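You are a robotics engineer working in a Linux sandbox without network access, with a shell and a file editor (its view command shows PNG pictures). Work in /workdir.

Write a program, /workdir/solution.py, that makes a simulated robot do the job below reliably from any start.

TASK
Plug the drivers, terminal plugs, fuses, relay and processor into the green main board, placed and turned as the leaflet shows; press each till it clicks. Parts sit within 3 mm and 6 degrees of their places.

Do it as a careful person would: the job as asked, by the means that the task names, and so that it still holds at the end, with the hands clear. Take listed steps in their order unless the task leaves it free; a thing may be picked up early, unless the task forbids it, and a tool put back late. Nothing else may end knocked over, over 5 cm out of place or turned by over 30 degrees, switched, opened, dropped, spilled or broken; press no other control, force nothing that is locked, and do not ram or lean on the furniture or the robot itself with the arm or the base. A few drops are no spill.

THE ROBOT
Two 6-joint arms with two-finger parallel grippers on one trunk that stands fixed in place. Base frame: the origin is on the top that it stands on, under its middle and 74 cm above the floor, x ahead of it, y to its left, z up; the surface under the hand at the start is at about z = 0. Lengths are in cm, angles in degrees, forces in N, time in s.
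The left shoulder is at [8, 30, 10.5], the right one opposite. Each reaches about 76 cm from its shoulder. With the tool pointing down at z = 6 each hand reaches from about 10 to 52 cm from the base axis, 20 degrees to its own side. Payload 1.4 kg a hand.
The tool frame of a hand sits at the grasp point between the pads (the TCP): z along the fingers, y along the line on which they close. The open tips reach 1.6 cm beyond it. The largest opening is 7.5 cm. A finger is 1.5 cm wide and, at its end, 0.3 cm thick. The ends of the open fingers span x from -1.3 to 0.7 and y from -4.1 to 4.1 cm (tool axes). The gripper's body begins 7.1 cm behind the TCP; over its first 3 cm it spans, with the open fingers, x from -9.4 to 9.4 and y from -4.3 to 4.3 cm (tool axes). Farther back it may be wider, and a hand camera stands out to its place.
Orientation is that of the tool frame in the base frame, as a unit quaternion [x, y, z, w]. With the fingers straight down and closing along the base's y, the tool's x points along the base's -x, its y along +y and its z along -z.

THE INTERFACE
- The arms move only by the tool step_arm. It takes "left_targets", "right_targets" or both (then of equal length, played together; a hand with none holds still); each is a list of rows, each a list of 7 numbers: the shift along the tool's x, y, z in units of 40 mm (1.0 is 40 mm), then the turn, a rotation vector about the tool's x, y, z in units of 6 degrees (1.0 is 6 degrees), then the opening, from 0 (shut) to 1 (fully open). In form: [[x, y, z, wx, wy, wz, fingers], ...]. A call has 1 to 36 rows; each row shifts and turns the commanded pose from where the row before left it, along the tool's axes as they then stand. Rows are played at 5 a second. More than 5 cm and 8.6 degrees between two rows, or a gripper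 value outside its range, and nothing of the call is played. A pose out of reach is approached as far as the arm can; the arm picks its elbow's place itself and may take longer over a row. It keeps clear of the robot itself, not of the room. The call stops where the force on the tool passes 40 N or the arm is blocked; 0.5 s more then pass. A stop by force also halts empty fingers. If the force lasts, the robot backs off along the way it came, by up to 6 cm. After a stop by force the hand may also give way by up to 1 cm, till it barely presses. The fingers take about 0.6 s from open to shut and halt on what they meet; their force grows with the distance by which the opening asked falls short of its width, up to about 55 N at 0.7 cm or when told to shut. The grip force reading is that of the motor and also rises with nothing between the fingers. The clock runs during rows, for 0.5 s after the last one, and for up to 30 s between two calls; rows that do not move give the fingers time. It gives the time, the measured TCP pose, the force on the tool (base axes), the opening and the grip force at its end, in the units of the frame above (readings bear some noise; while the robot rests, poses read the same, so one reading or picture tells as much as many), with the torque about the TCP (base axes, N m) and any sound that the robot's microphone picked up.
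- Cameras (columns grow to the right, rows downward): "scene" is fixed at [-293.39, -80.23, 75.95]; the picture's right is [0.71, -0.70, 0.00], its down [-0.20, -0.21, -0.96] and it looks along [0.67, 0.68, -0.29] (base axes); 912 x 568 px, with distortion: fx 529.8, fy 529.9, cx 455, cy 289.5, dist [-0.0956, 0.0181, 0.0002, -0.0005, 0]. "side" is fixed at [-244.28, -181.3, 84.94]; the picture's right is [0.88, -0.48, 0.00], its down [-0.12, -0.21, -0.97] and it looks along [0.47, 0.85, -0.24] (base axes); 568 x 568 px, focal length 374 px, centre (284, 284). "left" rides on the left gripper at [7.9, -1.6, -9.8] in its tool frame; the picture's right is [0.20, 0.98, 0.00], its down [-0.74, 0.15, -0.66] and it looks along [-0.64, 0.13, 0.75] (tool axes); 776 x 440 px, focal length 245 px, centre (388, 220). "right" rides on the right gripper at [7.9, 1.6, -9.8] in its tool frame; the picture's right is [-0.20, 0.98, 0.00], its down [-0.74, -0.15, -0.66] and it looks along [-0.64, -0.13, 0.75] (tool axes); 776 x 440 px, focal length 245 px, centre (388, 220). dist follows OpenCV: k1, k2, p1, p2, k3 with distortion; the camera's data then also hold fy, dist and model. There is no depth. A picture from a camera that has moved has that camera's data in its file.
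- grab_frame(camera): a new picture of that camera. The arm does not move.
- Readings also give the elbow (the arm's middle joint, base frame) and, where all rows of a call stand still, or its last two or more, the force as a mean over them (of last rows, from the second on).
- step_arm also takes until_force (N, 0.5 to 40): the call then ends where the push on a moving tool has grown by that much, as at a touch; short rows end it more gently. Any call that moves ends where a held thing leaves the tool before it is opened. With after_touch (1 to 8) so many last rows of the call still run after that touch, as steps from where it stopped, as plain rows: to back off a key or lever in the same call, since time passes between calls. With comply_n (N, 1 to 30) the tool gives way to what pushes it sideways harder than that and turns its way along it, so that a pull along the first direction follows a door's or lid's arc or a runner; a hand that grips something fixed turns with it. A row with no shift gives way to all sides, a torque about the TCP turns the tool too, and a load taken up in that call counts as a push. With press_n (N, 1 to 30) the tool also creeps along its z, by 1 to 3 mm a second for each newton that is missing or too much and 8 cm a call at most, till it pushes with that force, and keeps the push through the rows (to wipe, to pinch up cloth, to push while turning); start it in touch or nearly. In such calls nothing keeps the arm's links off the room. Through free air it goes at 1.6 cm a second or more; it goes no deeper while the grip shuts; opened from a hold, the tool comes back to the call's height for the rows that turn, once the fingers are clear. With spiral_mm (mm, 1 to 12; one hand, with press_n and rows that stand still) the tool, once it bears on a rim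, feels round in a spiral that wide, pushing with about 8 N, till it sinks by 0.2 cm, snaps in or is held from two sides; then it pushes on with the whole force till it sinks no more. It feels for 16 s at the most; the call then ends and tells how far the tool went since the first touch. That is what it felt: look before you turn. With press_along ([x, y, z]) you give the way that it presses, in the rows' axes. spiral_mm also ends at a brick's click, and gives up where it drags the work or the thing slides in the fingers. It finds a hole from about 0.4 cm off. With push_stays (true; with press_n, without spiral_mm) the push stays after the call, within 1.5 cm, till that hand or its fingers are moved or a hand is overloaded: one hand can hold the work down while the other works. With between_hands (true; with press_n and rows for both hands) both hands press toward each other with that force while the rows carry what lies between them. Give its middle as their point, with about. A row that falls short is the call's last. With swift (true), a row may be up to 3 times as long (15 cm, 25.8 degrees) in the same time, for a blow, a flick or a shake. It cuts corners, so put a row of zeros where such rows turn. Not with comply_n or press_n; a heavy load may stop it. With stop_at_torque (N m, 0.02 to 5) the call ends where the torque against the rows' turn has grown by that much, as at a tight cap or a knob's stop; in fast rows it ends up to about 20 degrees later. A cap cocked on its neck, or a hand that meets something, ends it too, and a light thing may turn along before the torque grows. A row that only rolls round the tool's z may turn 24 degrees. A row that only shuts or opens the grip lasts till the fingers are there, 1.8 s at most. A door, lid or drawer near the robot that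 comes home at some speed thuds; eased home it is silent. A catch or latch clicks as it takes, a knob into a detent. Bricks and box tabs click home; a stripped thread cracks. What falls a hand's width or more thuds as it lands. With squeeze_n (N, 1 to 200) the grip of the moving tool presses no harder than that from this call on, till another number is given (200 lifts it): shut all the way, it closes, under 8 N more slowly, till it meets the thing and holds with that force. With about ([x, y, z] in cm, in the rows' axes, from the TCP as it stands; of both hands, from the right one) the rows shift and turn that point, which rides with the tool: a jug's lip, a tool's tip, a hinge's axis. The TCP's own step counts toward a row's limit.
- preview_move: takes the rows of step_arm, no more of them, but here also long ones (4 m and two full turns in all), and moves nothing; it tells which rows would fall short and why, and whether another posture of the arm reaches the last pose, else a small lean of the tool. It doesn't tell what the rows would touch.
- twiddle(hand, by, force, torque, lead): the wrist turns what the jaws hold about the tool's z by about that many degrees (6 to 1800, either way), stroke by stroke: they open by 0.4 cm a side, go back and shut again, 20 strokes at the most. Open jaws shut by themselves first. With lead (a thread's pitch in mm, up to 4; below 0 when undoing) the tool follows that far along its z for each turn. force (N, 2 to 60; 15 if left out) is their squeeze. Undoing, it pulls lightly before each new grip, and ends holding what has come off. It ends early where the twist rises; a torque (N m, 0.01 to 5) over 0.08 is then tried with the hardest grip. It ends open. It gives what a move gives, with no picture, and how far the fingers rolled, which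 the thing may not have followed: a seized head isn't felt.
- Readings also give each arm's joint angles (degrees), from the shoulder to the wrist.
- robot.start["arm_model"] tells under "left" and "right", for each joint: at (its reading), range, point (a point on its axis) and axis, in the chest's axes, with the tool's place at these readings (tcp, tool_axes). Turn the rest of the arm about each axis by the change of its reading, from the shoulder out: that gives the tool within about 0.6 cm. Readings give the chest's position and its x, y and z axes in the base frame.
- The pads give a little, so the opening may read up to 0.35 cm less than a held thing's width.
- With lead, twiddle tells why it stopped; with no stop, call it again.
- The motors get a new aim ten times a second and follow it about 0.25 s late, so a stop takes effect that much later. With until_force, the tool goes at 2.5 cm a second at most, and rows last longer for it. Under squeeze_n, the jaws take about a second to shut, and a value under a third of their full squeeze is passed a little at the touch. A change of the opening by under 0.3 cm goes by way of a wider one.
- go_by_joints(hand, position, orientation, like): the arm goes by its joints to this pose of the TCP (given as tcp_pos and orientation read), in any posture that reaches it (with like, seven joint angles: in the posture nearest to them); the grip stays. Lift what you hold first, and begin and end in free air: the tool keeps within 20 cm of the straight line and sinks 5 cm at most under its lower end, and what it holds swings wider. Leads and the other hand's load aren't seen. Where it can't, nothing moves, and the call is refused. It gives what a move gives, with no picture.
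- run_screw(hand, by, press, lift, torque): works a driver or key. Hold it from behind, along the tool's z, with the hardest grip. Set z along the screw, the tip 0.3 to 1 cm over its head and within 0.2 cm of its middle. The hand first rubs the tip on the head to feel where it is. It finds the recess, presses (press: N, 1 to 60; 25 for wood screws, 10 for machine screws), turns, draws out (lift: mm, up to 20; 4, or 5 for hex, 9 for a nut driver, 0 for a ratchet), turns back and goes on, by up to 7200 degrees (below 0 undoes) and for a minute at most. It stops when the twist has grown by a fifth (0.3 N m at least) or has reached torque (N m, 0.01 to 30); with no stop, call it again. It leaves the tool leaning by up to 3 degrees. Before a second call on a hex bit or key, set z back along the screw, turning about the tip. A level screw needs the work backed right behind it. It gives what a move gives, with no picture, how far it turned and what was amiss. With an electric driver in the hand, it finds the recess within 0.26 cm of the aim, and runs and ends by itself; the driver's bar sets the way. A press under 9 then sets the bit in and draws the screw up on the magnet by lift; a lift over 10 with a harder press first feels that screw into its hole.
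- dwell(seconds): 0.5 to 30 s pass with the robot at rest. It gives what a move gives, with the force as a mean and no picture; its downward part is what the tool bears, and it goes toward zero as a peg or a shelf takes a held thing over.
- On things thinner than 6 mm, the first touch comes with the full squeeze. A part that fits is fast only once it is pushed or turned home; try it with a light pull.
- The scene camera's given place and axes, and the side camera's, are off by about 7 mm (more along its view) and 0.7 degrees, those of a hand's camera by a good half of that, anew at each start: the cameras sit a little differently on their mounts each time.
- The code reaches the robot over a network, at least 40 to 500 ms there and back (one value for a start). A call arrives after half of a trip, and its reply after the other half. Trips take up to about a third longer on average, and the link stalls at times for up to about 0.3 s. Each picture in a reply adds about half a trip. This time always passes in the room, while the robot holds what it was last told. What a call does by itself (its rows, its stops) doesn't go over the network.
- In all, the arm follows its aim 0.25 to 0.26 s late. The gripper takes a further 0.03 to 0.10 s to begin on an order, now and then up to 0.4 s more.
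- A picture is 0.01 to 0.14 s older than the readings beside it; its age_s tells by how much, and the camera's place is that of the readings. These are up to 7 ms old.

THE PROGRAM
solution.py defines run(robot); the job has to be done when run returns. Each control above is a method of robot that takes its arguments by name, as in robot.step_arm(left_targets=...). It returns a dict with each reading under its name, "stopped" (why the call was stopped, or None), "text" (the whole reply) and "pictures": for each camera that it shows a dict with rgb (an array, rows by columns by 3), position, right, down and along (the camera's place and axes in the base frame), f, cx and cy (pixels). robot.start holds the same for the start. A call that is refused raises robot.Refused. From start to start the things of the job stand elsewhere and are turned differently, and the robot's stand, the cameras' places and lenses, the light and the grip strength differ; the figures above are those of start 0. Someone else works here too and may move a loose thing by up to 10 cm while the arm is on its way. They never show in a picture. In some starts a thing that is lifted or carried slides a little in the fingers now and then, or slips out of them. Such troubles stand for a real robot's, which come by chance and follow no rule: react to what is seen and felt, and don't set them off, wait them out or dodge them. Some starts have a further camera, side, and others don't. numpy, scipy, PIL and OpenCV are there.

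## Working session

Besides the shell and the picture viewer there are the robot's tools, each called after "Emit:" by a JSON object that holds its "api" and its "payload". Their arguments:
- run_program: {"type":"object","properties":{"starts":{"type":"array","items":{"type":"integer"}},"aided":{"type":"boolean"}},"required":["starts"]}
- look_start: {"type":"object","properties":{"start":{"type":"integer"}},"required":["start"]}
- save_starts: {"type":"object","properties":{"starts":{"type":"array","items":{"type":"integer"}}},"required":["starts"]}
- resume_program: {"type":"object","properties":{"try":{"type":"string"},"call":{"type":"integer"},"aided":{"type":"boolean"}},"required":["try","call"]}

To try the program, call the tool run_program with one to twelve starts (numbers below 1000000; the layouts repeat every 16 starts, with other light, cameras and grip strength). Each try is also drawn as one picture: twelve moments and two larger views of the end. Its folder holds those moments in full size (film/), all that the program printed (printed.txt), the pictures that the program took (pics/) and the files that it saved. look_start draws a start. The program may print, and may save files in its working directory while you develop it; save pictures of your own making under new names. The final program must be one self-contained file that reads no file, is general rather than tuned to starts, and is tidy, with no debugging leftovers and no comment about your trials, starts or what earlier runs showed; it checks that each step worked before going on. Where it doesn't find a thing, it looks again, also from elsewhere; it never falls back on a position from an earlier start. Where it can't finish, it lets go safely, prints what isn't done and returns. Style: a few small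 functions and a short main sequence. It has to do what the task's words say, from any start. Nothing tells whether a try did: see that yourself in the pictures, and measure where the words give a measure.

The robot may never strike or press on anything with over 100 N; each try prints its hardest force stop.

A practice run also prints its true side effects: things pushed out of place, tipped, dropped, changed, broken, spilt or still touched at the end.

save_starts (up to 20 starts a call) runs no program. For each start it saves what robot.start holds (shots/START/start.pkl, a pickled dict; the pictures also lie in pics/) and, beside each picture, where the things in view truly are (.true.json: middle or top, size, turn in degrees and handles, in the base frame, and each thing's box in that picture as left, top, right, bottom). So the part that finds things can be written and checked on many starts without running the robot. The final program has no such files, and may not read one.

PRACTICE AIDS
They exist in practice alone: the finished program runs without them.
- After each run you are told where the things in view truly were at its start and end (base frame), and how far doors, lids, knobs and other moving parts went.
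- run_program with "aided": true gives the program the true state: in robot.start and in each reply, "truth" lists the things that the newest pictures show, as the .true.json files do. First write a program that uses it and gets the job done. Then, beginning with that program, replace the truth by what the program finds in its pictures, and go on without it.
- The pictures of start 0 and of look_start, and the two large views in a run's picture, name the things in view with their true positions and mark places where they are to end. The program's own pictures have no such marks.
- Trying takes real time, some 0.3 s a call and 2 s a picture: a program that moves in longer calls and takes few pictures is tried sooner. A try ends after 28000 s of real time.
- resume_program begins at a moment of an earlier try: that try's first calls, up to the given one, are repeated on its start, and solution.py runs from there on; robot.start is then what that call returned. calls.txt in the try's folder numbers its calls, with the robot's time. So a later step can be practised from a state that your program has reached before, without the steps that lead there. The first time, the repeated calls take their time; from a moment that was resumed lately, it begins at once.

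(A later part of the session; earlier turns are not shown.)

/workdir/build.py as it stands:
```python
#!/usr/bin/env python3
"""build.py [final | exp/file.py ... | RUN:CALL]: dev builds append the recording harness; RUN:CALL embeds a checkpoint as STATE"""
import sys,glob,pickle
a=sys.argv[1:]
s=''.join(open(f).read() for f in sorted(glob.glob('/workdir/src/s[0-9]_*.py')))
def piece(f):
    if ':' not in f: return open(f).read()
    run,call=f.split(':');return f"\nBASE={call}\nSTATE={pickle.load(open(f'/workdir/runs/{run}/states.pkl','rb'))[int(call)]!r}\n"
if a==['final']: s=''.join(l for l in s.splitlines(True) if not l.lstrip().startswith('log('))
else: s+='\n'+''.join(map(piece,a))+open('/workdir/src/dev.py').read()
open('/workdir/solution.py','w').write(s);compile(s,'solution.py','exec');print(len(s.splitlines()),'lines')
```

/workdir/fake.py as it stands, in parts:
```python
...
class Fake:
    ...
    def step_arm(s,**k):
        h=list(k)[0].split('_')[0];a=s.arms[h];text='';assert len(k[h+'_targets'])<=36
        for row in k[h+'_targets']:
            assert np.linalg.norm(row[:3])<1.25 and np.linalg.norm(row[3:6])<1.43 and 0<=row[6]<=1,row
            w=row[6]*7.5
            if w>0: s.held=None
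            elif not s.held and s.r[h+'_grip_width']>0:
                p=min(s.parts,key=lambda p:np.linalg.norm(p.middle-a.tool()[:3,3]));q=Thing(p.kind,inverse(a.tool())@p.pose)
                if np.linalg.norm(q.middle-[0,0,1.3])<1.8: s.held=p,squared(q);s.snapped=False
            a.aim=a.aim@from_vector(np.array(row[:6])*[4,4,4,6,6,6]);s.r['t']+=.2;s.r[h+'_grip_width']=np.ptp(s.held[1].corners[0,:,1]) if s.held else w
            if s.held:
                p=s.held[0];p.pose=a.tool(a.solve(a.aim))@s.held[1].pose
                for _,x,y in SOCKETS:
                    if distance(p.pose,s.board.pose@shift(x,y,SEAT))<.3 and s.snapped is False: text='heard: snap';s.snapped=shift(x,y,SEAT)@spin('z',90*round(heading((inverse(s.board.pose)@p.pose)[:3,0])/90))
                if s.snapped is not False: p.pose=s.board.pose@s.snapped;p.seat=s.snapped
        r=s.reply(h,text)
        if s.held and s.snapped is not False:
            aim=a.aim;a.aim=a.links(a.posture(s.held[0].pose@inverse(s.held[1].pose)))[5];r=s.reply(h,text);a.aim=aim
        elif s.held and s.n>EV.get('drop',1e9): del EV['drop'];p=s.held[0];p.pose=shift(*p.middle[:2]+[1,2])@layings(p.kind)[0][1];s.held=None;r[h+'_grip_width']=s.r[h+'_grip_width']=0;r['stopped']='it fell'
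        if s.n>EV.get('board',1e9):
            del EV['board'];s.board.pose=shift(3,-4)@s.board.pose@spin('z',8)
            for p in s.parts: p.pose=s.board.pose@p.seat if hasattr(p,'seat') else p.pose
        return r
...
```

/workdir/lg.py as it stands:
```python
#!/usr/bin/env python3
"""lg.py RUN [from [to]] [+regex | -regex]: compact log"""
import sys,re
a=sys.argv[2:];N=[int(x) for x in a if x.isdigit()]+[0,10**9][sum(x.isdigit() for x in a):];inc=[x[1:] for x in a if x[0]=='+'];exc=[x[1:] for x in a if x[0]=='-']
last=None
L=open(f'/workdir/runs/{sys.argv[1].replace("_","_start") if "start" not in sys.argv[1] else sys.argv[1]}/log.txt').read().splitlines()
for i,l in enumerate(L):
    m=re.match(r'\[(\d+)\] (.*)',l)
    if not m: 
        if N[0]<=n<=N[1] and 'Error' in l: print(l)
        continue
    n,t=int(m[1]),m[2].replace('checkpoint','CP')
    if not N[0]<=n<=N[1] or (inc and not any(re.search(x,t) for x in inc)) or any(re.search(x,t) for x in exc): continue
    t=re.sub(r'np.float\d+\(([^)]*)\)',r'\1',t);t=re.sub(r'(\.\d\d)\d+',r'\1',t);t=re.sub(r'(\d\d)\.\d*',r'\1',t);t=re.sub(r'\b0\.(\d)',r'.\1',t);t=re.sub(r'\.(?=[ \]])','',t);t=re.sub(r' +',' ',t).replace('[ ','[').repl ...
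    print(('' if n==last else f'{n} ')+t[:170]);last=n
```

```bash
cd /workdir && export OMP_NUM_THREADS=1 && ./build.py && (time timeout 500 python3 fake.py 018_0 only=1) 2>&1 | tail -20; ./lg.py 000_0 0 400 | tail -30
```

```text
1709 lines

real	8m20.011s
user	8m3.533s
sys	0m15.299s
369 hold [-.03 -.04 .07] moved .05 share .96 width 1.34 yaw 120 sh .96 cv .00
CP 369 t=407 ('plug', 6.60, 5.8)
seat [1.12] True [24 27 94 76 96 -21]
371 hold [-.01 0 .03] moved .01 share .92 width 1.34 yaw 133 sh .92 cv .00
sight [0 0 3.5 0 0 -.01] 1.0 plug at [31 22 6.7] r 27 up [0 0 1] yaw 133 sh .96 cv .00
373 hold [-.01 0 .03] moved .01 share .92 width 1.34 yaw 133 sh .92 cv .00
sight [0 0 1.3 .01 0 0] 1.0 plug at [31 22 4.5] r 27 up [0 0 1] yaw 133 sh .96 cv .00
375 press 5 [-.6, -.1, .6] [.66 -.61 -1.25 -1.62 -1.26 .26]
376 press 10 [-.6, -.1, .6] [1.32 -1.21 -2.37 -3.25 -2.51 .49]
377 press 15 [-.6, -.1, .6] [1.97 -1.82 -3.46 -4.89 -3.76 .68]
378 press 20 [-.6, -.1, .6] [2.63 -2.42 -4.53 -6.54 -5 .85]
381 hold [.03 .03 .03] moved .05 share .33 width 1.34 yaw 134 sh .33 cv .00
hold slid [.75 .04 .59] .35
hold anew [-.04 -.01 -.79] [79 -59 -53] .23
sight [-4 -.2 -2.05 .85 8.18 .85] .99 plug at [34 19 1.13] r 31 up [-.14 .02 .99] yaw 134 sh .96 cv .00
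383 hold [-.01 0 .03] moved .01 share .92 width 1.34 yaw 133 sh .92 cv .00
sight [0 0 1.3 -.01 .01 -0] 1.0 plug at [31 22 4.49] r 27 up [0 0 1] yaw 133 sh .96 cv .00
385 press 5 [-.6, -.1, .6] [.66 -.61 -1.25 -1.62 -1.26 .26]
386 press 10 [-.6, -.1, .6] [1.32 -1.21 -2.37 -3.25 -2.51 .49]
387 press 15 [-.6, -.1, .6] [1.97 -1.82 -3.46 -4.89 -3.76 .68]
388 press 20 [-.6, -.1, .6] [2.63 -2.42 -4.53 -6.54 -5 .85]
391 hold [.03 .03 .03] moved .05 share .33 width 1.34 yaw 134 sh .33 cv .00
hold slid [.75 .04 .59] .35
hold anew [-.11 .07 -1.08] [79 -59 -52] .35
rest 23 up [0 0 1] [30 42] [-27 31 94 74 90 3]
393 hold [-.03 .01 .05] moved .01 share .97 width 1.34 yaw -150 sh .97 cv .00
397 laid plug at [30 42 1.29] r 27 up [0 0 1] yaw -150 sh .00 cv .00
CP 397 t=433 ('plug', 6.60, 5.8)
grip 18 3.35 [3 39 0 0 .15 0 1.1] tilt 51 [-41 9 129 21 43 -62]
grip 5.56 1.1 [1 24 0 0 .15 0 1.1] tilt 24 [-4 16 117 58 112 -62]
```

```bash
cd /workdir && export OMP_NUM_THREADS=1 && sed -i 's/shift(x,y,SEAT))<.3 and/shift(x,y,SEAT))<.9 and/' fake.py && (time timeout 500 python3 fake.py 018_0 only=1) 2>&1 | tail -20; ./lg.py 000_0 0 400 | tail -8
```

```text
Not done: the red driver for socket 9; there is no place to look from
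Not done: the blue driver for socket 12; there is no place to look from
14 of 16 parts are plugged in.
real 402 s, cpu 401 s

real	6m42.823s
user	6m25.930s
sys	0m15.227s
hold [0 -.01 0] moved .01 share .98 width 2.85 yaw 125 sh .98 cv .00
CP 394 t=447 ('orange fuse', -5.4, -4.8)
seat [363 298] True [37 32 117 13 151 -110]
rest 25 up [0 -1 0] [40 43] [-31 20 106 47 64 -74]
396 hold [0 .01 0] moved .01 share .99 width 2.85 yaw 45 sh .99 cv .00
400 laid orange fuse at [39 44 .38] r 36 up [0 -1 0] yaw 45 sh .00 cv .00
CP 400 t=452 ('orange fuse', -5.4, -4.8)
grip 25 8.52 [1 -54 0 0 0 0 1.1] tilt 36 [-48 26 113 44 55 87]
```

```bash
cd /workdir && grep -n "SETBACK" runs/000_start0/log.txt | awk -F'SETBACK' '{print $2}' | sort | uniq -c; n=$(grep -n "no place to look" runs/000_start0/log.txt | head -1 | cut -d: -f1); sed -n "$((n-14)),$((n+6))p" runs/000_start0/log.txt | cut -c1-200; cat src/s6_scene.py
```

```text
    144  there is no place to look from
[267] last look [ 0.02 -0.02  0.02 -0.03  0.08 -0.25] red driver at [55.81 30.28  1.25] r 50 up [-0.  0.  1.] yaw 77 sh 0.90 cv 0.60
[269] at grip [-0.    0.   -0.    0.    0.01  0.  ]
[272] hold [ 0.   -0.    0.02] moved 0.01 share 0.93 width 2.17  yaw 78 sh 0.93 cv 0.00
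[272] checkpoint 272 t=302.3999999999914 ('red driver', -6.6, 0.4)
[272] seat [  1.97 306.03] True [ 19.  32.  80.  62. 100.  61.]
[274] hold [-0.    0.    0.01] moved 0.0 share 0.93 width 2.17  yaw 133 sh 0.93 cv 0.00
[274] sight [ 0.    0.    3.5   0.01 -0.01 -0.  ] 1.0 red driver at [44.9  16.31  6.62] r 41 up [0. 0. 1.] yaw 133 sh 0.93 cv 0.00
[276] hold [-0.   -0.   -0.01] moved 0.01 share 0.9 width 2.17  yaw 133 sh 0.90 cv 0.00
[276] sight [ 0.   0.   1.3 -0.  -0.  -0. ] 0.99 red driver at [44.9  16.31  4.43] r 41 up [ 0. -0.  1.] yaw 133 sh 0.93 cv 0.00
[277] SAYS heard: snap
[278] press 5 [-0.6, -0.1, 0.6] [-0.   -0.    0.   -0.11  0.04  0.01]
[283] check [(np.float32(0.85), np.float64(0.13))] [-0.01 -0.    0.03  0.27  0.09  0.  ] red driver at [44.91 16.31  3.12] r 41 up [0. 0. 1.] yaw 133 sh 0.00 cv 0.00
[283] checkpoint 283 t=312.7999999999908 ('red driver', 2.2, 0.4)
[283] grip 260.56 146.09 [  2.   -53.93 -11.56  27.72  -0.31   0.44   1.05] tilt 54.77 [-10.  73.  29.  25.  72. -50.]
[283] SETBACK there is no place to look from
[283] checkpoint 283 t=312.7999999999908 ('red driver', 2.2, 0.4)
[283] grip 258.27 143.8 [  2.   -53.68 -12.1   26.34  -0.07   0.13   0.92] tilt 54.61 [-10.  76.  23.  29.  73. -48.]
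[283] SETBACK there is no place to look from
[283] checkpoint 283 t=312.7999999999908 ('red driver', 2.2, 0.4)
[283] grip 260.84 145.12 [  2.   -53.28 -21.84 -14.13  -0.5   -0.38   0.73] tilt 56.29 [-9. 75. 23. 26. 82. -7.]
[283] SETBACK there is no place to look from


# ---------------------------------------------------------------- keeping track of the table

def calibrate(arm, sights):
    """Sets the arm's errors so that all sights (a shot, the board's pose before its camera) put the board in
    one level place. Gives that place and the misfit of each sight."""
    q, seen = np.array([shot.joints for shot, _ in sights]), np.array([pose for _, pose in sights])
    middles = [shift(*BOARD_POINTS[sample(shot.open, project(carry(pose, BOARD_POINTS))) > 0].mean(0)) for shot, pose in sights]
    first = levelled(sights[-1][0].camera @ seen[-1])

    def misfits(values):
        arm.errors = USUAL_ERRORS + values[3:] * ERROR_SPREAD
        board = first @ shift(*values[:2]) @ spin('z', values[2])
        gaps = [gap(board @ middle, pose @ middle) for pose, middle in zip(arm.tool(q) @ arm.mount() @ seen, middles)]
        return board, np.array(gaps) / np.repeat([.06, .18], 3)

    best = least_squares(lambda values: np.r_[misfits(values)[1].ravel(), values], np.zeros(27), loss='soft_l1', f_scale=2)
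    board, gaps = misfits(best.x)
    return board, np.abs(gaps).max(1)


def first_glimpse(arm):
    """Where this hand's picture at the start suggests the board to be, and how strongly."""
    return locate([Shot(arm, arm.robot.start['pictures'][arm.name])], BOARD_MARKS)


def find_board(shot, board, others=()):
    """The board as this picture shows it, where it was or anywhere else; None if it does not."""
    for anywhere in (False, True):
        pose = locate([shot], BOARD_MARKS)[0] if anywhere else board.pose
        found = fit([shot], replace(board, pose=pose), (6, 5, 4, 3, 2, 2, 1.5, 1, 1, .6, .6), others, fine=1)
        if found.share > .35:
            return found
    return None


def find_trays(shots):
    trays, pose = [], None
    for _ in range(2):
        pose, score = locate(shots, TRAY_MARKS, shun=pose)
        if score > .2:
            views = sharpest(shots, carry(pose, [point for _, point, _ in TRAY_MARKS]), 3)
            trays.append(max((fit(views, Thing(kind, pose @ spin('z', turn)), (4, 3, 2, 1, 1), fine=1, stiffness=(0, 0, 1e9, 1e9, 1e9, 0))
                              for kind in ('tray A', 'tray B') for turn in (0, 180)), key=lambda tray: tray.cover))
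    return trays


class Bench:
    """The working arm, and what is known of the things before it."""

    def __init__(self, arm, idle):
        self.arm, self.white, self.board = arm, None, Thing('main board', first_glimpse(arm)[0])
        self.body = [Thing('trunk', np.eye(4)), Thing('idle arm', levelled(idle.links(idle.joints())[0]))]
        self.leaflets, self.trays, self.loose, self.empty, self.lost_at = [], [], [], list(SOCKETS), None
        self.troubles = {}

    def things(self, without=None):
        return [thing for thing in (*self.body, self.board, *self.trays, *self.loose) if thing and thing is not without]

    def parts(self, kind):
        return [part for part in self.loose if part.kind == kind]

    def relief(self, without=None):
        return Relief(self.leaflets + self.things(without))

    def seats(self, socket):
        """The poses that a part may have in this socket; drivers and fuses fit either way round."""
        kind, x, y = socket
        return self.board.pose @ shift(x, y, SEAT) @ spin('z', np.array([0, 180] if kind.endswith(('driver', 'fuse')) else [0]))

    def outlook(self, part, socket):
        """What is left to do with a part, if it is for this socket or else for the next one of its kind."""
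        socket = next(other for other in (socket, *self.empty) if other[0] == part.kind)
        return Outlook(self.arm, self.relief(part), part.kind, self.seats(socket))

    def snap(self):
        return Shot(self.arm, self.arm.robot.grab_frame(camera=self.arm.name)['pictures'][self.arm.name], self.white)

    def look_around(self, earlier, count):
        """Adds pictures of the whole table; till the leaflet is found the arm keeps near its foot."""
        shots, relief = list(earlier), self.relief()
        for _ in range(count):
            travel(self.arm, relief, overview(self.arm, relief, shots, 58 if self.leaflets else 42), 1)
            shots.append(self.snap())
        return shots

    def look_at(self, points, away, earlier=()):
        relief, radius = self.relief(), np.linalg.norm((points.mean(0) - self.arm.foot)[:2]) + 5
        travel(self.arm, relief, vantage(self.arm, relief, points, away, earlier, max(radius, 52) if self.leaflets else 45), .5)
        return self.snap()

    def sight_board(self, earlier=()):
        """Looks for the board till a picture shows it well; gives that picture."""
        shots = list(earlier)
        for attempt in range(9):
            shots = self.look_around(shots, 1) if attempt % 3 == 2 else [*shots, self.look_at(carry(self.board.pose, BOARD_POINTS), 22, shots)]
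            board = find_board(shots[-1], self.board)
            self.board.pose = board.pose if board else locate(shots[-1:], BOARD_MARKS)[0]
            if board:
                return shots[-1]
        raise Setback('the main board is not in sight')

    def calibrate(self):
        """Looks at the board in many postures till the sights agree; gives their pictures."""
        sights = []
        for _ in range(30):
            shot = self.sight_board([shot for shot, _ in sights])
            sights.append((shot, inverse(shot.camera) @ self.board.pose))
            self.board.pose, misfits = calibrate(self.arm, sights)
            log('calibrate', misfits, shot.joints.round())
            while misfits.max() > 6 and len(sights) > 1:
                sights = [sight for sight, misfit in zip(sights[1:], misfits[1:]) if misfit < misfits.max()] or sights[-1:]
                self.board.pose, misfits = calibrate(self.arm, sights)
            if len(sights) == 10:
                return [shot for shot, _ in sights]
        raise Setback('the sights of the main board do not agree')

    def survey(self):
        """Calibrates the arm on the main board, then finds everything else."""
        shots = self.calibrate()
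        self.white = table_grey(shots)
        for shot in shots:
            shot.white = self.white
            shot.place()
        shots = self.look_around(shots, 2)
        self.find_leaflet(shots)
        self.resurvey(shots, 5)

    def find_leaflet(self, shots):
        pose, score = locate(shots, LEAFLET_MARKS, 2)
        log('leaflet', score, gap(np.eye(4), pose))
        if score > .18:
            self.leaflets = [Thing('leaflet', pose)]

    def resurvey(self, earlier=(), count=10):
        shots = self.look_around(earlier, count)
        self.find_leaflet(shots)
        self.trays = find_trays(shots)
        self.take_stock(shots, self.arm.foot, 82)

    def follow_trays(self, shot, part):
        """Whether the part lies on a tray; if so, the tray is put exactly where the picture shows it."""
        under = [tray for tray in self.trays if (np.abs(carry(inverse(tray.pose), [part.middle])[0, :2]) < tray.size[:2] / 2).all()]
        for tray in under:
            tray.pose = fit([shot], Thing(tray.kind, tray.pose), (6, 4, 3, 2), self.loose, fine=1, stiffness=(5, 5, 1e9, 1e9, 1e9, .5)).pose
        return bool(under)

    def upset(self, shot, point, radius):
        """Whether the colour of the main board or a tray shows near a point where the table should be bare."""
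        bare = 1 - grow(np.uint8(render(self.leaflets + self.things(), shot.camera)[1] >= 0), 8)
        odd = np.uint8(np.maximum(shot.likeness('pcb'), shot.likeness('teal')) > .8) * bare * shot.open
        near = CHART[np.linalg.norm(CHART - point, axis=-1) < radius + 3]
        log('upset', sample(1 - grow(1 - odd, 5), shot.pixels(near)).sum())
        return sample(1 - grow(1 - odd, 5), shot.pixels(near)).sum() > 40

    def inspect(self, point, radius, count=2):
        """Looks closely at what lies round a point."""
        shots = []
        for _ in range(count):
            shots.append(self.look_at(around(point, radius / 2), radius + 7, shots))
        if any(self.upset(shot, point, radius) for shot in shots):
            self.resurvey([self.sight_board()])
        self.take_stock(shots, point, radius)

    def take_stock(self, shots, centre, radius):
        """Finds afresh the loose parts that these pictures show within a circle."""
        def inside(points):
            return (np.linalg.norm((points - centre)[..., :2], axis=-1) < radius) & (
                sum(sample(1 - grow(1 - shot.open, 10), shot.pixels(points)) for shot in shots) > 0)

        self.loose = [part for part in self.loose if not inside(part.middle[None])[0]]
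        tall = Relief(self.body + self.leaflets)
        for kind, wanted in Counter(kind for kind, _, _ in self.empty).items():
            untried, chart, found = inside(CHART + [0, 0, 1.4]) & (tall.room(CHART, tall.fine) > -1.2) & (CHART[..., 0] > -8), None, 0
            for _ in range(wanted + 4):
                chart = hints(shots, self.things(), kind) if chart is None else chart
                if found == wanted or (chart * untried).max() < .04:
                    break
                point = CHART.reshape(-1, 3)[(chart * untried).argmax()] + [0, 0, 1.4]
                part = recognise(sharpest(shots, around(point, 1.5), 3), self.things(), kind, point)
                log('stock', kind, (chart * untried).max(), point, self.is_new(part), describe(self, part))
                if self.is_new(part):
                    self.loose.append(part)
                    chart, found = None, found + 1
                else:
                    untried &= np.linalg.norm((CHART - point)[..., :2], axis=-1) > 2.5
            surplus = [part for part in self.loose if part.kind == kind][:-wanted]
            self.loose = [part for part in self.loose if part not in surplus]

    def is_new(self, part):
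        """Whether a match is good, could lie there, and is not a part already known."""
        share, cover = dict(processor=(.5, 0), relay=(.55, .08)).get(part.kind, (.3, .08))
        known = [other.middle for other in self.loose] + [Thing(socket[0], self.seats(socket)[0]).middle for socket in SOCKETS if socket not in self.empty]
        return (part.share > share and part.cover > cover and -2 < part.corners[..., 2].min() < 5.5
                and all(np.linalg.norm(part.middle - middle) > 1 for middle in known))
```

```bash
cd /workdir && cat src/s5_plan.py
```

```text
# ---------------------------------------------------------------- getting about

class Relief:
    """The height of whatever stands on the table."""
    CELL, CORNER, SHAPE = .2, np.array([-30, -110]), (1100, 650)

    def __init__(self, things):
        heights = np.zeros(self.SHAPE, np.float32)
        blocks = [block for thing in things for block in thing.corners]
        for block in sorted(blocks, key=lambda block: block[:, 2].max()):
            outline = np.int32(np.rint((block[:, :2] - self.CORNER) / self.CELL))
            cv2.fillConvexPoly(heights, cv2.convexHull(outline), block[:, 2].max())
        self.fine, self.medium, self.coarse = (grow(heights, radius) for radius in (1, 4, 11))

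    def room(self, points, heights):
        return points[..., 2] - sample(heights, (points[..., :2] - self.CORNER) / self.CELL)

    def headroom(self, arm, q):
        """How far the hand is above the height at which it may travel, over parts not yet seen too."""
        load = [carry(arm.tool(q), arm.held.corners[:3].reshape(-1, 3))] if arm.held else []
        points = np.concatenate([*arm.outline(arm.tool(q), max(arm.opening, arm.width())), *load], -2)
        return np.minimum(self.room(points, self.coarse) - 1.5, points[..., 2] - 5.5).min(-1)


def raised(arm, q, height, outward=0.):
    """The postures that put the tool above these, leaning outward no more than its reach demands."""
    turn = spin('z', -arm.side * q[:, 0])
    pose = turn @ shift(outward, 0, height) @ inverse(turn) @ arm.tool(q)
    pivot = shift(*pose[:, :3, 3].T) @ turn
    options = pivot @ spin('y', -np.arange(0, 90, 2.)[:, None]) @ inverse(pivot) @ pose
    best = np.minimum(arm.leeway(options), 0).argmax(0)
    return np.clip(arm.posture(options[best, np.arange(len(q))]), JOINT_LOW, JOINT_HIGH)


def travel(arm, relief, goal, extra=0.):
    """Goes up, across and down to a posture."""
    line = np.linspace(arm.solve(arm.aim), goal, 21)
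    route, detour = line, np.outer([0, 2. * arm.balks], np.linspace(1, 0, len(line)))
    for _ in range(3):
        detour -= np.minimum([relief.headroom(arm, route) - extra, arm.elbow_room(route, max(arm.opening, arm.width())) - 2], 0)
        route = raised(arm, line, maximum_filter(detour[0], 3), detour[1])
    if arm.balks:
        arm.follow(route[:1])
        arm.anchor()
    arm.follow(route[:1], route[1:], [goal])
    arm.anchor()


@cache
def lookouts(arm):
    """Many postures, with the first joint at zero, in which the camera looks down at the table."""
    q = CHANCE.uniform(JOINT_LOW + 4, JOINT_HIGH - 4, (250000, 6)) * [0, 1, 1, 1, 1, 1]
    q = q[(np.abs(q[:, 1:4].sum(1) - 165) < 55) & (np.abs(q[:, 4] - 90) < 50)]
    tool = arm.links(q)[5]
    return q[(tool[:, 2, 3] > 7) & (tool[:, 2, 3] < 28) & (tool[:, 0, 3] > 22)]


def effort(arm, q):
    """About how many seconds the way to these postures takes."""
    now, then = arm.links(arm.solve(arm.aim))[5], arm.links(q)[5]
    return np.maximum(distance(now, then) / 20, np.linalg.norm(q - arm.solve(arm.aim), axis=-1) / 45)


def first_clear(arm, relief, q, cost, radius=90.):
    """The cheapest of these postures that keeps clear of things and within the radius of the arm's foot."""
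    for batch in np.array_split(q[np.argsort(cost)], len(q) // 200 + 1):
        extent = np.linalg.norm(arm.outline(arm.tool(batch), arm.opening)[1][..., :2] - arm.foot[:2], axis=-1).max(-1)
        clear = (relief.headroom(arm, batch) > 0) & (arm.elbow_room(batch, arm.opening) > 3) & (extent < radius)
        if clear.any():
            return batch[clear.argmax()]
    raise Setback('there is no place to look from')


def vantage(arm, relief, points, away, earlier, radius):
    """A posture that shows the points from about that far above, and otherwise than the earlier shots did."""
    middle = points.mean(0)
    q = np.tile(lookouts(arm), (3, 1))
    q[:, 0] = -arm.side * heading(middle - arm.foot) + CHANCE.normal(0, 20, len(q))
    camera = arm.tool(q) @ arm.mount()
    ray = camera[:, :3, 3] - middle
    useful = (np.abs(q[:, 0]) < 115) & (np.linalg.norm(ray, axis=1) < away + 15)
    q, camera, ray = q[useful], camera[useful], ray[useful]
    shown = sample(open_view(arm.mount(), arm.opening, 14), project(carry(inverse(camera), points))).mean(1)
    cost = np.abs(np.linalg.norm(ray, axis=1) - away) / 2 + 25 * np.maximum(.78 - unit(ray)[:, 2], 0) - 25 * shown + effort(arm, q)
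    for shot in earlier:
        alike = 16 * np.maximum(unit(ray) @ unit(shot.camera[:3, 3] - middle) - .55, 0)
        cost += alike / len(earlier) + 8 * np.exp(-np.linalg.norm((q - shot.joints) * [1, 1, 1, 1, 1, .5], axis=1) / 50)
    return first_clear(arm, relief, q, cost, radius)


def overview(arm, relief, earlier, radius):
    """A posture that shows much of what the earlier shots left out of the arm's range."""
    points = np.stack(combinations(np.arange(-6, 82, 4.), np.arange(-20, 76, 4.) * arm.side, [1]), -1)
    points = points[np.linalg.norm(points - arm.foot, axis=1) < 74]
    view = open_view(arm.mount(), arm.opening, 14)
    seen = sum((np.minimum(sharpness(shot.camera, view, points), 1) for shot in earlier), np.zeros(len(points)))
    q = CHANCE.permutation(lookouts(arm))[:3000]
    q[:, 0] = CHANCE.uniform(-60, 90, len(q))
    gain = np.minimum(sharpness(arm.tool(q) @ arm.mount(), view, points), 1) @ np.exp(-2 * seen)
    return first_clear(arm, relief, q, -gain / (effort(arm, q) + 8), radius)


# ---------------------------------------------------------------- choosing grips

IMPOSSIBLE, RISKY, DETOUR, FINGERTIP = 100, 24, 14, 1.6
SIDES = np.array([*spin('z', np.arange(0, 360, 90)), *spin('x', np.array([90, -90]))])


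def hindrance(arm, relief, poses, opening):
    """What speaks against each of these tool poses: little room, or joints near their stops."""
    leeway = arm.leeway(poses)
    cost = .3 * np.maximum(10 - leeway, 0) + 3 * IMPOSSIBLE * (leeway < 0) + 3 * IMPOSSIBLE * (poses[:, 2, 2] > -.4)
    for mishap in arm.mishaps:
        cost += 12 * np.exp(-angle_between(poses, mishap) / 25) * (distance(poses, mishap) < 7)
    able = cost < IMPOSSIBLE
    opening = np.resize(opening, len(poses))[able]
    tips, hand = arm.outline(poses[able], opening)
    elbow_room = arm.elbow_room(arm.posture(shift(z=[[0], [3.5]]) @ poses[able]), opening).min(0)
    room = np.min([relief.room(tips, relief.fine).min(1) + .08, relief.room(hand, relief.medium).min(1), elbow_room], 0)
    cost[able] += (np.where(room < 0, IMPOSSIBLE - 30 * room, 0) + 4 * np.clip(-relief.room(tips, relief.medium).min(1), 0, 1)
                   + 2 * np.clip(1.2 - relief.room(hand, relief.coarse).min(1), 0, 2) + 5 * np.maximum(2 - elbow_room, 0) ** 2)
    return cost


def pinch(kind, choices):
    """For rows of side, pitch, lean, twist, depth, offset and slack: the tool's pose in the part's frame,
    the opening to come with, the width gripped, and what speaks against such a grip."""
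    side, pitch, lean, twist, depth, offset, slack = choices.T
    frames, middle, model = SIDES[np.int32(side)], body_middle(kind), MODELS[kind]
    half = np.r_[model[0, 3:5], middle[2] - TONGUE]
    turns, axes = frames @ spin('y', pitch) @ DOWN @ spin('x', lean) @ spin('z', twist), np.abs(frames[:, :3, 1])
    poses = shift(*(middle - axes * [0, 0, TONGUE / 2]).T) @ turns @ shift(offset, 0, depth - FINGERTIP)
    width = axes @ (2 * half + [0, 0, TONGUE])
    pads = carry(poses, width[:, None, None] * [(0, -.5, 0), (0, .5, 0)] + [0, 0, FINGERTIP - .3])
    overlap = (half - np.abs(pads - middle) + 9 * axes[:, None]).min((1, 2))
    opening = 2 * (np.abs(carry(inverse(poses), corners(model[:10]).reshape(-1, 3))[..., 1]).max(1) + slack)
    cost = ((lean ** 2 + twist ** 2) / 60 + 3 * np.abs(offset) + 2 * np.abs(.7 - depth) + 5 * np.abs(1.1 - slack)
            + 25 * np.maximum(.35 - overlap, 0) + 3 * axes[:, 2] + IMPOSSIBLE * ((overlap < 0) | (slack < .35)))
    return poses, np.minimum(opening, FULL_OPENING), width, cost


def seating_cost(arm, relief, seats, grips, width, margin):
    """What speaks against plugging a part in, for each seat and each grip; a steep view of it is best."""
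    low = carry(grips, finger_points(3)[:, :2].reshape(-1, 3))[..., 2].min(1)
    able = (low > TONGUE + margin) & (np.abs(grips[:, :2, 1]).max(1) > .995) & (grips[:, 2, 2] < -.45)
    cost = np.full((len(seats), len(grips)), 3. * IMPOSSIBLE)
    slant = 7 * (1 - unit((grips[able] @ arm.mount())[:, :3, 3])[:, 2]) + 4 * (1 + grips[able, 2, 2])
    width = np.resize(width, len(grips))[able]
    for row, seat in zip(cost, seats):
        poses = seat @ grips[able]
        pressing = arm.braced(poses, seat[:3, 3], 14)
        cramped = (8 * np.maximum(1 - arm.elbow_room(pressing, width), 0) + np.abs(pressing - np.clip(pressing, JOINT_LOW, JOINT_HIGH)).sum(1) / 2
                   + 7 * np.maximum(3.5 - relief.room((poses @ arm.mount())[:, :3, 3], relief.coarse), 0))
        row[able] = hindrance(arm, relief, poses, width + 1) + slant + np.minimum(cramped, 25)
    return cost


def square_choices(slacks=(.6, 1.1)):
    return np.stack(combinations(range(6), np.arange(-180, 180, 3), [0], [0], np.arange(-.3, .8, .15), [0], slacks), 1)


@cache
def layings(kind):
    """The poses in which a part can be laid down on the origin, and what speaks against each."""
    turns = upended(rests(kind)) @ shift(*-body_middle(kind))
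    unsteady = sum(9 * ((rests(kind) @ rests(kind, rock).T).max(1) < .999) for rock in (10, 17))
    return shift(z=-carry(turns, corners(MODELS[kind]).reshape(-1, 3))[..., 2].min(1)) @ turns, unsteady


def table_cost(arm, kind, grips, opening):
    """What speaks against each grip on a part that lies on the bare table, for each way it can lie."""
    level = (layings(kind)[0] @ grips[:, None])[..., 2, :]
    tips, rest = ((level[..., :3] @ np.swapaxes(points, -1, -2)).min(2) + level[..., 3] for points in arm.hand(opening))
    return (IMPOSSIBLE * ((tips < -.3) | (rest < 0) | (np.abs(level[..., 1]) > .3)) + 2 * np.clip(1.2 - rest, 0, 2)).T


class Outlook:
    """What is left to do with a part: to plug it in, after laying it down and gripping it anew if need be."""

    def __init__(self, arm, relief, kind, seats):
        self.arm, self.relief, self.kind, self.seats = arm, relief, kind, seats
        self.grips, self.opening, width, risk = pinch(kind, square_choices([1.1]))
        seating, table = seating_cost(arm, relief, seats, self.grips, width, .4).min(0), table_cost(arm, kind, self.grips, self.opening)
        self.when_laid = np.full(len(table), 2. * IMPOSSIBLE)
        for _ in range(4):
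            self.when_gripped = risk + np.minimum(seating, (table + self.when_laid[:, None]).min(0))
            self.when_laid = DETOUR + 4 * arm.regrips + layings(kind)[1] + (table + self.when_gripped).min(1)
        self.promising = np.argsort(table + self.when_gripped, 1)[:, np.r_[:150, 150:1500:7]]

    def cost(self, grips, width):
        laid = table_cost(self.arm, self.kind, grips, width + 2) + self.when_laid[:, None]
        return np.minimum(seating_cost(self.arm, self.relief, self.seats, grips, width, .4).min(0), laid.min(0))


def plan_grip(arm, relief, part, outlook):
    """The best grip on a part: its whole cost, its risk, the tool's pose and the opening. If no square grip
    will do, skewed ones are bred from the least bad."""
    choices = square_choices()
    for spread in (1, .7, .5, .3, .2, .1, 0):
        grips, opening, width, risk = pinch(part.kind, choices)
        poses = part.pose @ grips
        risk += np.maximum(hindrance(arm, relief, poses, opening), hindrance(arm, outlook.relief, poses, width))
        cost = risk + np.minimum(outlook.cost(grips, width), 90) + 90 * (risk > RISKY)
        ranked = np.argsort(cost)
        best = ranked[0]
        if not spread or (spread == 1 and risk[best] < RISKY):
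            log('grip', cost[best], risk[best], choices[best], 'tilt', np.degrees(np.arccos(-poses[best, 2, 2])), arm.posture(poses[best]).round())
            return cost[best], risk[best], poses[best], opening[best]
        choices = np.repeat(choices[ranked[:int(20 + 200 * spread ** 3)]], int(24 / spread ** .5), 0)
        choices[1:] += CHANCE.normal(0, spread, choices[1:].shape) * [0, 10, 18, 18, .4, .4, .3]


def free_spots(arm, relief, things, count=5):
    """Bare places within easy reach that lie among the things, and so on the table."""
    places = CHART[::2, ::2].reshape(-1, 3)
    edges = ConvexHull(np.vstack([thing.corners.reshape(-1, 3)[:, :2] for thing in things])).equations
    room = sample(cv2.distanceTransform(np.uint8(relief.fine == 0), cv2.DIST_L2, 5), (places[:, :2] - relief.CORNER) / relief.CELL) * relief.CELL
    room = np.minimum(room, 2 - (places[:, :2] @ edges[:, :2].T + edges[:, 2]).max(1))
    value = np.minimum(room, 7) + 5 * np.minimum(room, 4) - np.maximum(np.abs(np.linalg.norm((places - arm.foot)[:, :2], axis=1) - 36) - 6, 0) / 3
    value -= np.linalg.norm(places - arm.tool()[:3, 3], axis=1) / 40
    for _ in range(count):
        spot = places[value.argmax()]
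        yield spot
        value[np.linalg.norm(places - spot, axis=1) < 7] = -np.inf


def plan_rest(arm, spots, outlook):
    """The pose in which to lay the held part down so that it can then be gripped well. If the hand can put it in
    no steady pose, it is set down just as it is held."""
    held, (lying, unsteady) = arm.held, layings(arm.held.kind)
    places = np.vstack([shift(*spot) @ spin('z', np.arange(0, 360, 15)) for spot in spots])
    poses, ways = np.vstack([place @ lying for place in places]), np.resize(np.arange(len(lying)), len(places) * len(lying))
    cost = hindrance(arm, outlook.relief, shift(z=.3) @ poses @ inverse(held.pose), arm.width() + 2)
    cost += IMPOSSIBLE * (np.abs((lying @ inverse(held.pose))[ways, 2, 1]) > .4)
    best = [i for i in np.argsort(cost + outlook.when_laid[ways])[:240] if cost[i] < IMPOSSIBLE]
    if not best:
        poses = places @ shift(z=max(held.corners[..., 2].max(), FINGERTIP)) @ DOWN
        return poses[hindrance(arm, outlook.relief, poses, arm.width() + 2).argmin()] @ held.pose
    cost = (cost + unsteady[ways])[best] + [
        (outlook.when_gripped[some] + hindrance(arm, outlook.relief, pose @ outlook.grips[some], outlook.opening[some])).min()
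        for pose, some in zip(poses[best], outlook.promising[ways[best]])]
    log('rest', cost.min(), 'up', poses[best[cost.argmin()], 2, :3], poses[best[cost.argmin()], :2, 3], arm.posture(poses[best[cost.argmin()]] @ inverse(held.pose)).round())
    return poses[best[cost.argmin()]]


def plan_drag(arm, cleared, part):
    """How shut fingers, behind a part or on it, can drag it to a better place: the cost, the first and last pose."""
    ways, floor = spin('z', np.arange(0, 360, 15))[:, :3, 0], part.corners[..., 2].min()
    swept = part.corners[0] * [1, 1, 0] + [0, 0, floor] + ways[:, None] * np.arange(1, 4.)[:, None, None, None]
    way = ways[np.argmin((np.linalg.norm((part.middle + 3 * ways - arm.foot)[:, :2], axis=1) - 36) ** 2 / 60
                         - 8 * np.clip(cleared.room(swept, cleared.fine), -1, 0).mean(0).sum(1)
                         - np.clip(cleared.room(swept[-1], cleared.medium), -1, 0).sum(1) / 2)]
    on_top = part.middle + [0, 0, (part.size / 2 / (np.abs(part.pose[2, :3]) + 1e-6)).min() - .3]
    behind = np.r_[part.middle[:2], floor + .45] + way * (((part.corners - part.middle) @ way).min() - 1)
    tilt, lean, roll = combinations(np.arange(-66, 40, 3), np.arange(-30, 31, 10), np.arange(-110, 111, 10))
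    turns = spin('z', heading(part.middle - arm.foot)) @ spin('y', tilt) @ spin('x', lean) @ spin('z', roll) @ DOWN
    starts = np.vstack([shift(*tip) @ turns @ shift(z=-FINGERTIP) for tip in (behind, on_top)])
    cost = (hindrance(arm, cleared, starts, 0.) + hindrance(arm, cleared, shift(*4 * way) @ starts, 0.) + 4 * starts[:, 2, 2]
            + np.r_[hindrance(arm, Relief([part]), starts[:len(turns)], 0.) / 10, np.full(len(turns), 20)])
    log('drag', cost.min(), 'on top', cost.argmin() // len(turns), arm.posture(starts[cost.argmin()]).round(), way)
    return cost.min(), starts[cost.argmin()], shift(*4 * way) @ starts[cost.argmin()]
```

```bash
cd /workdir && export OMP_NUM_THREADS=1 && sed -i 's/max(radius, 52) if self.leaflets else 45/max(radius, 52) if self.white else 45/' src/s6_scene.py && ./build.py
```

```text
1709 lines
```

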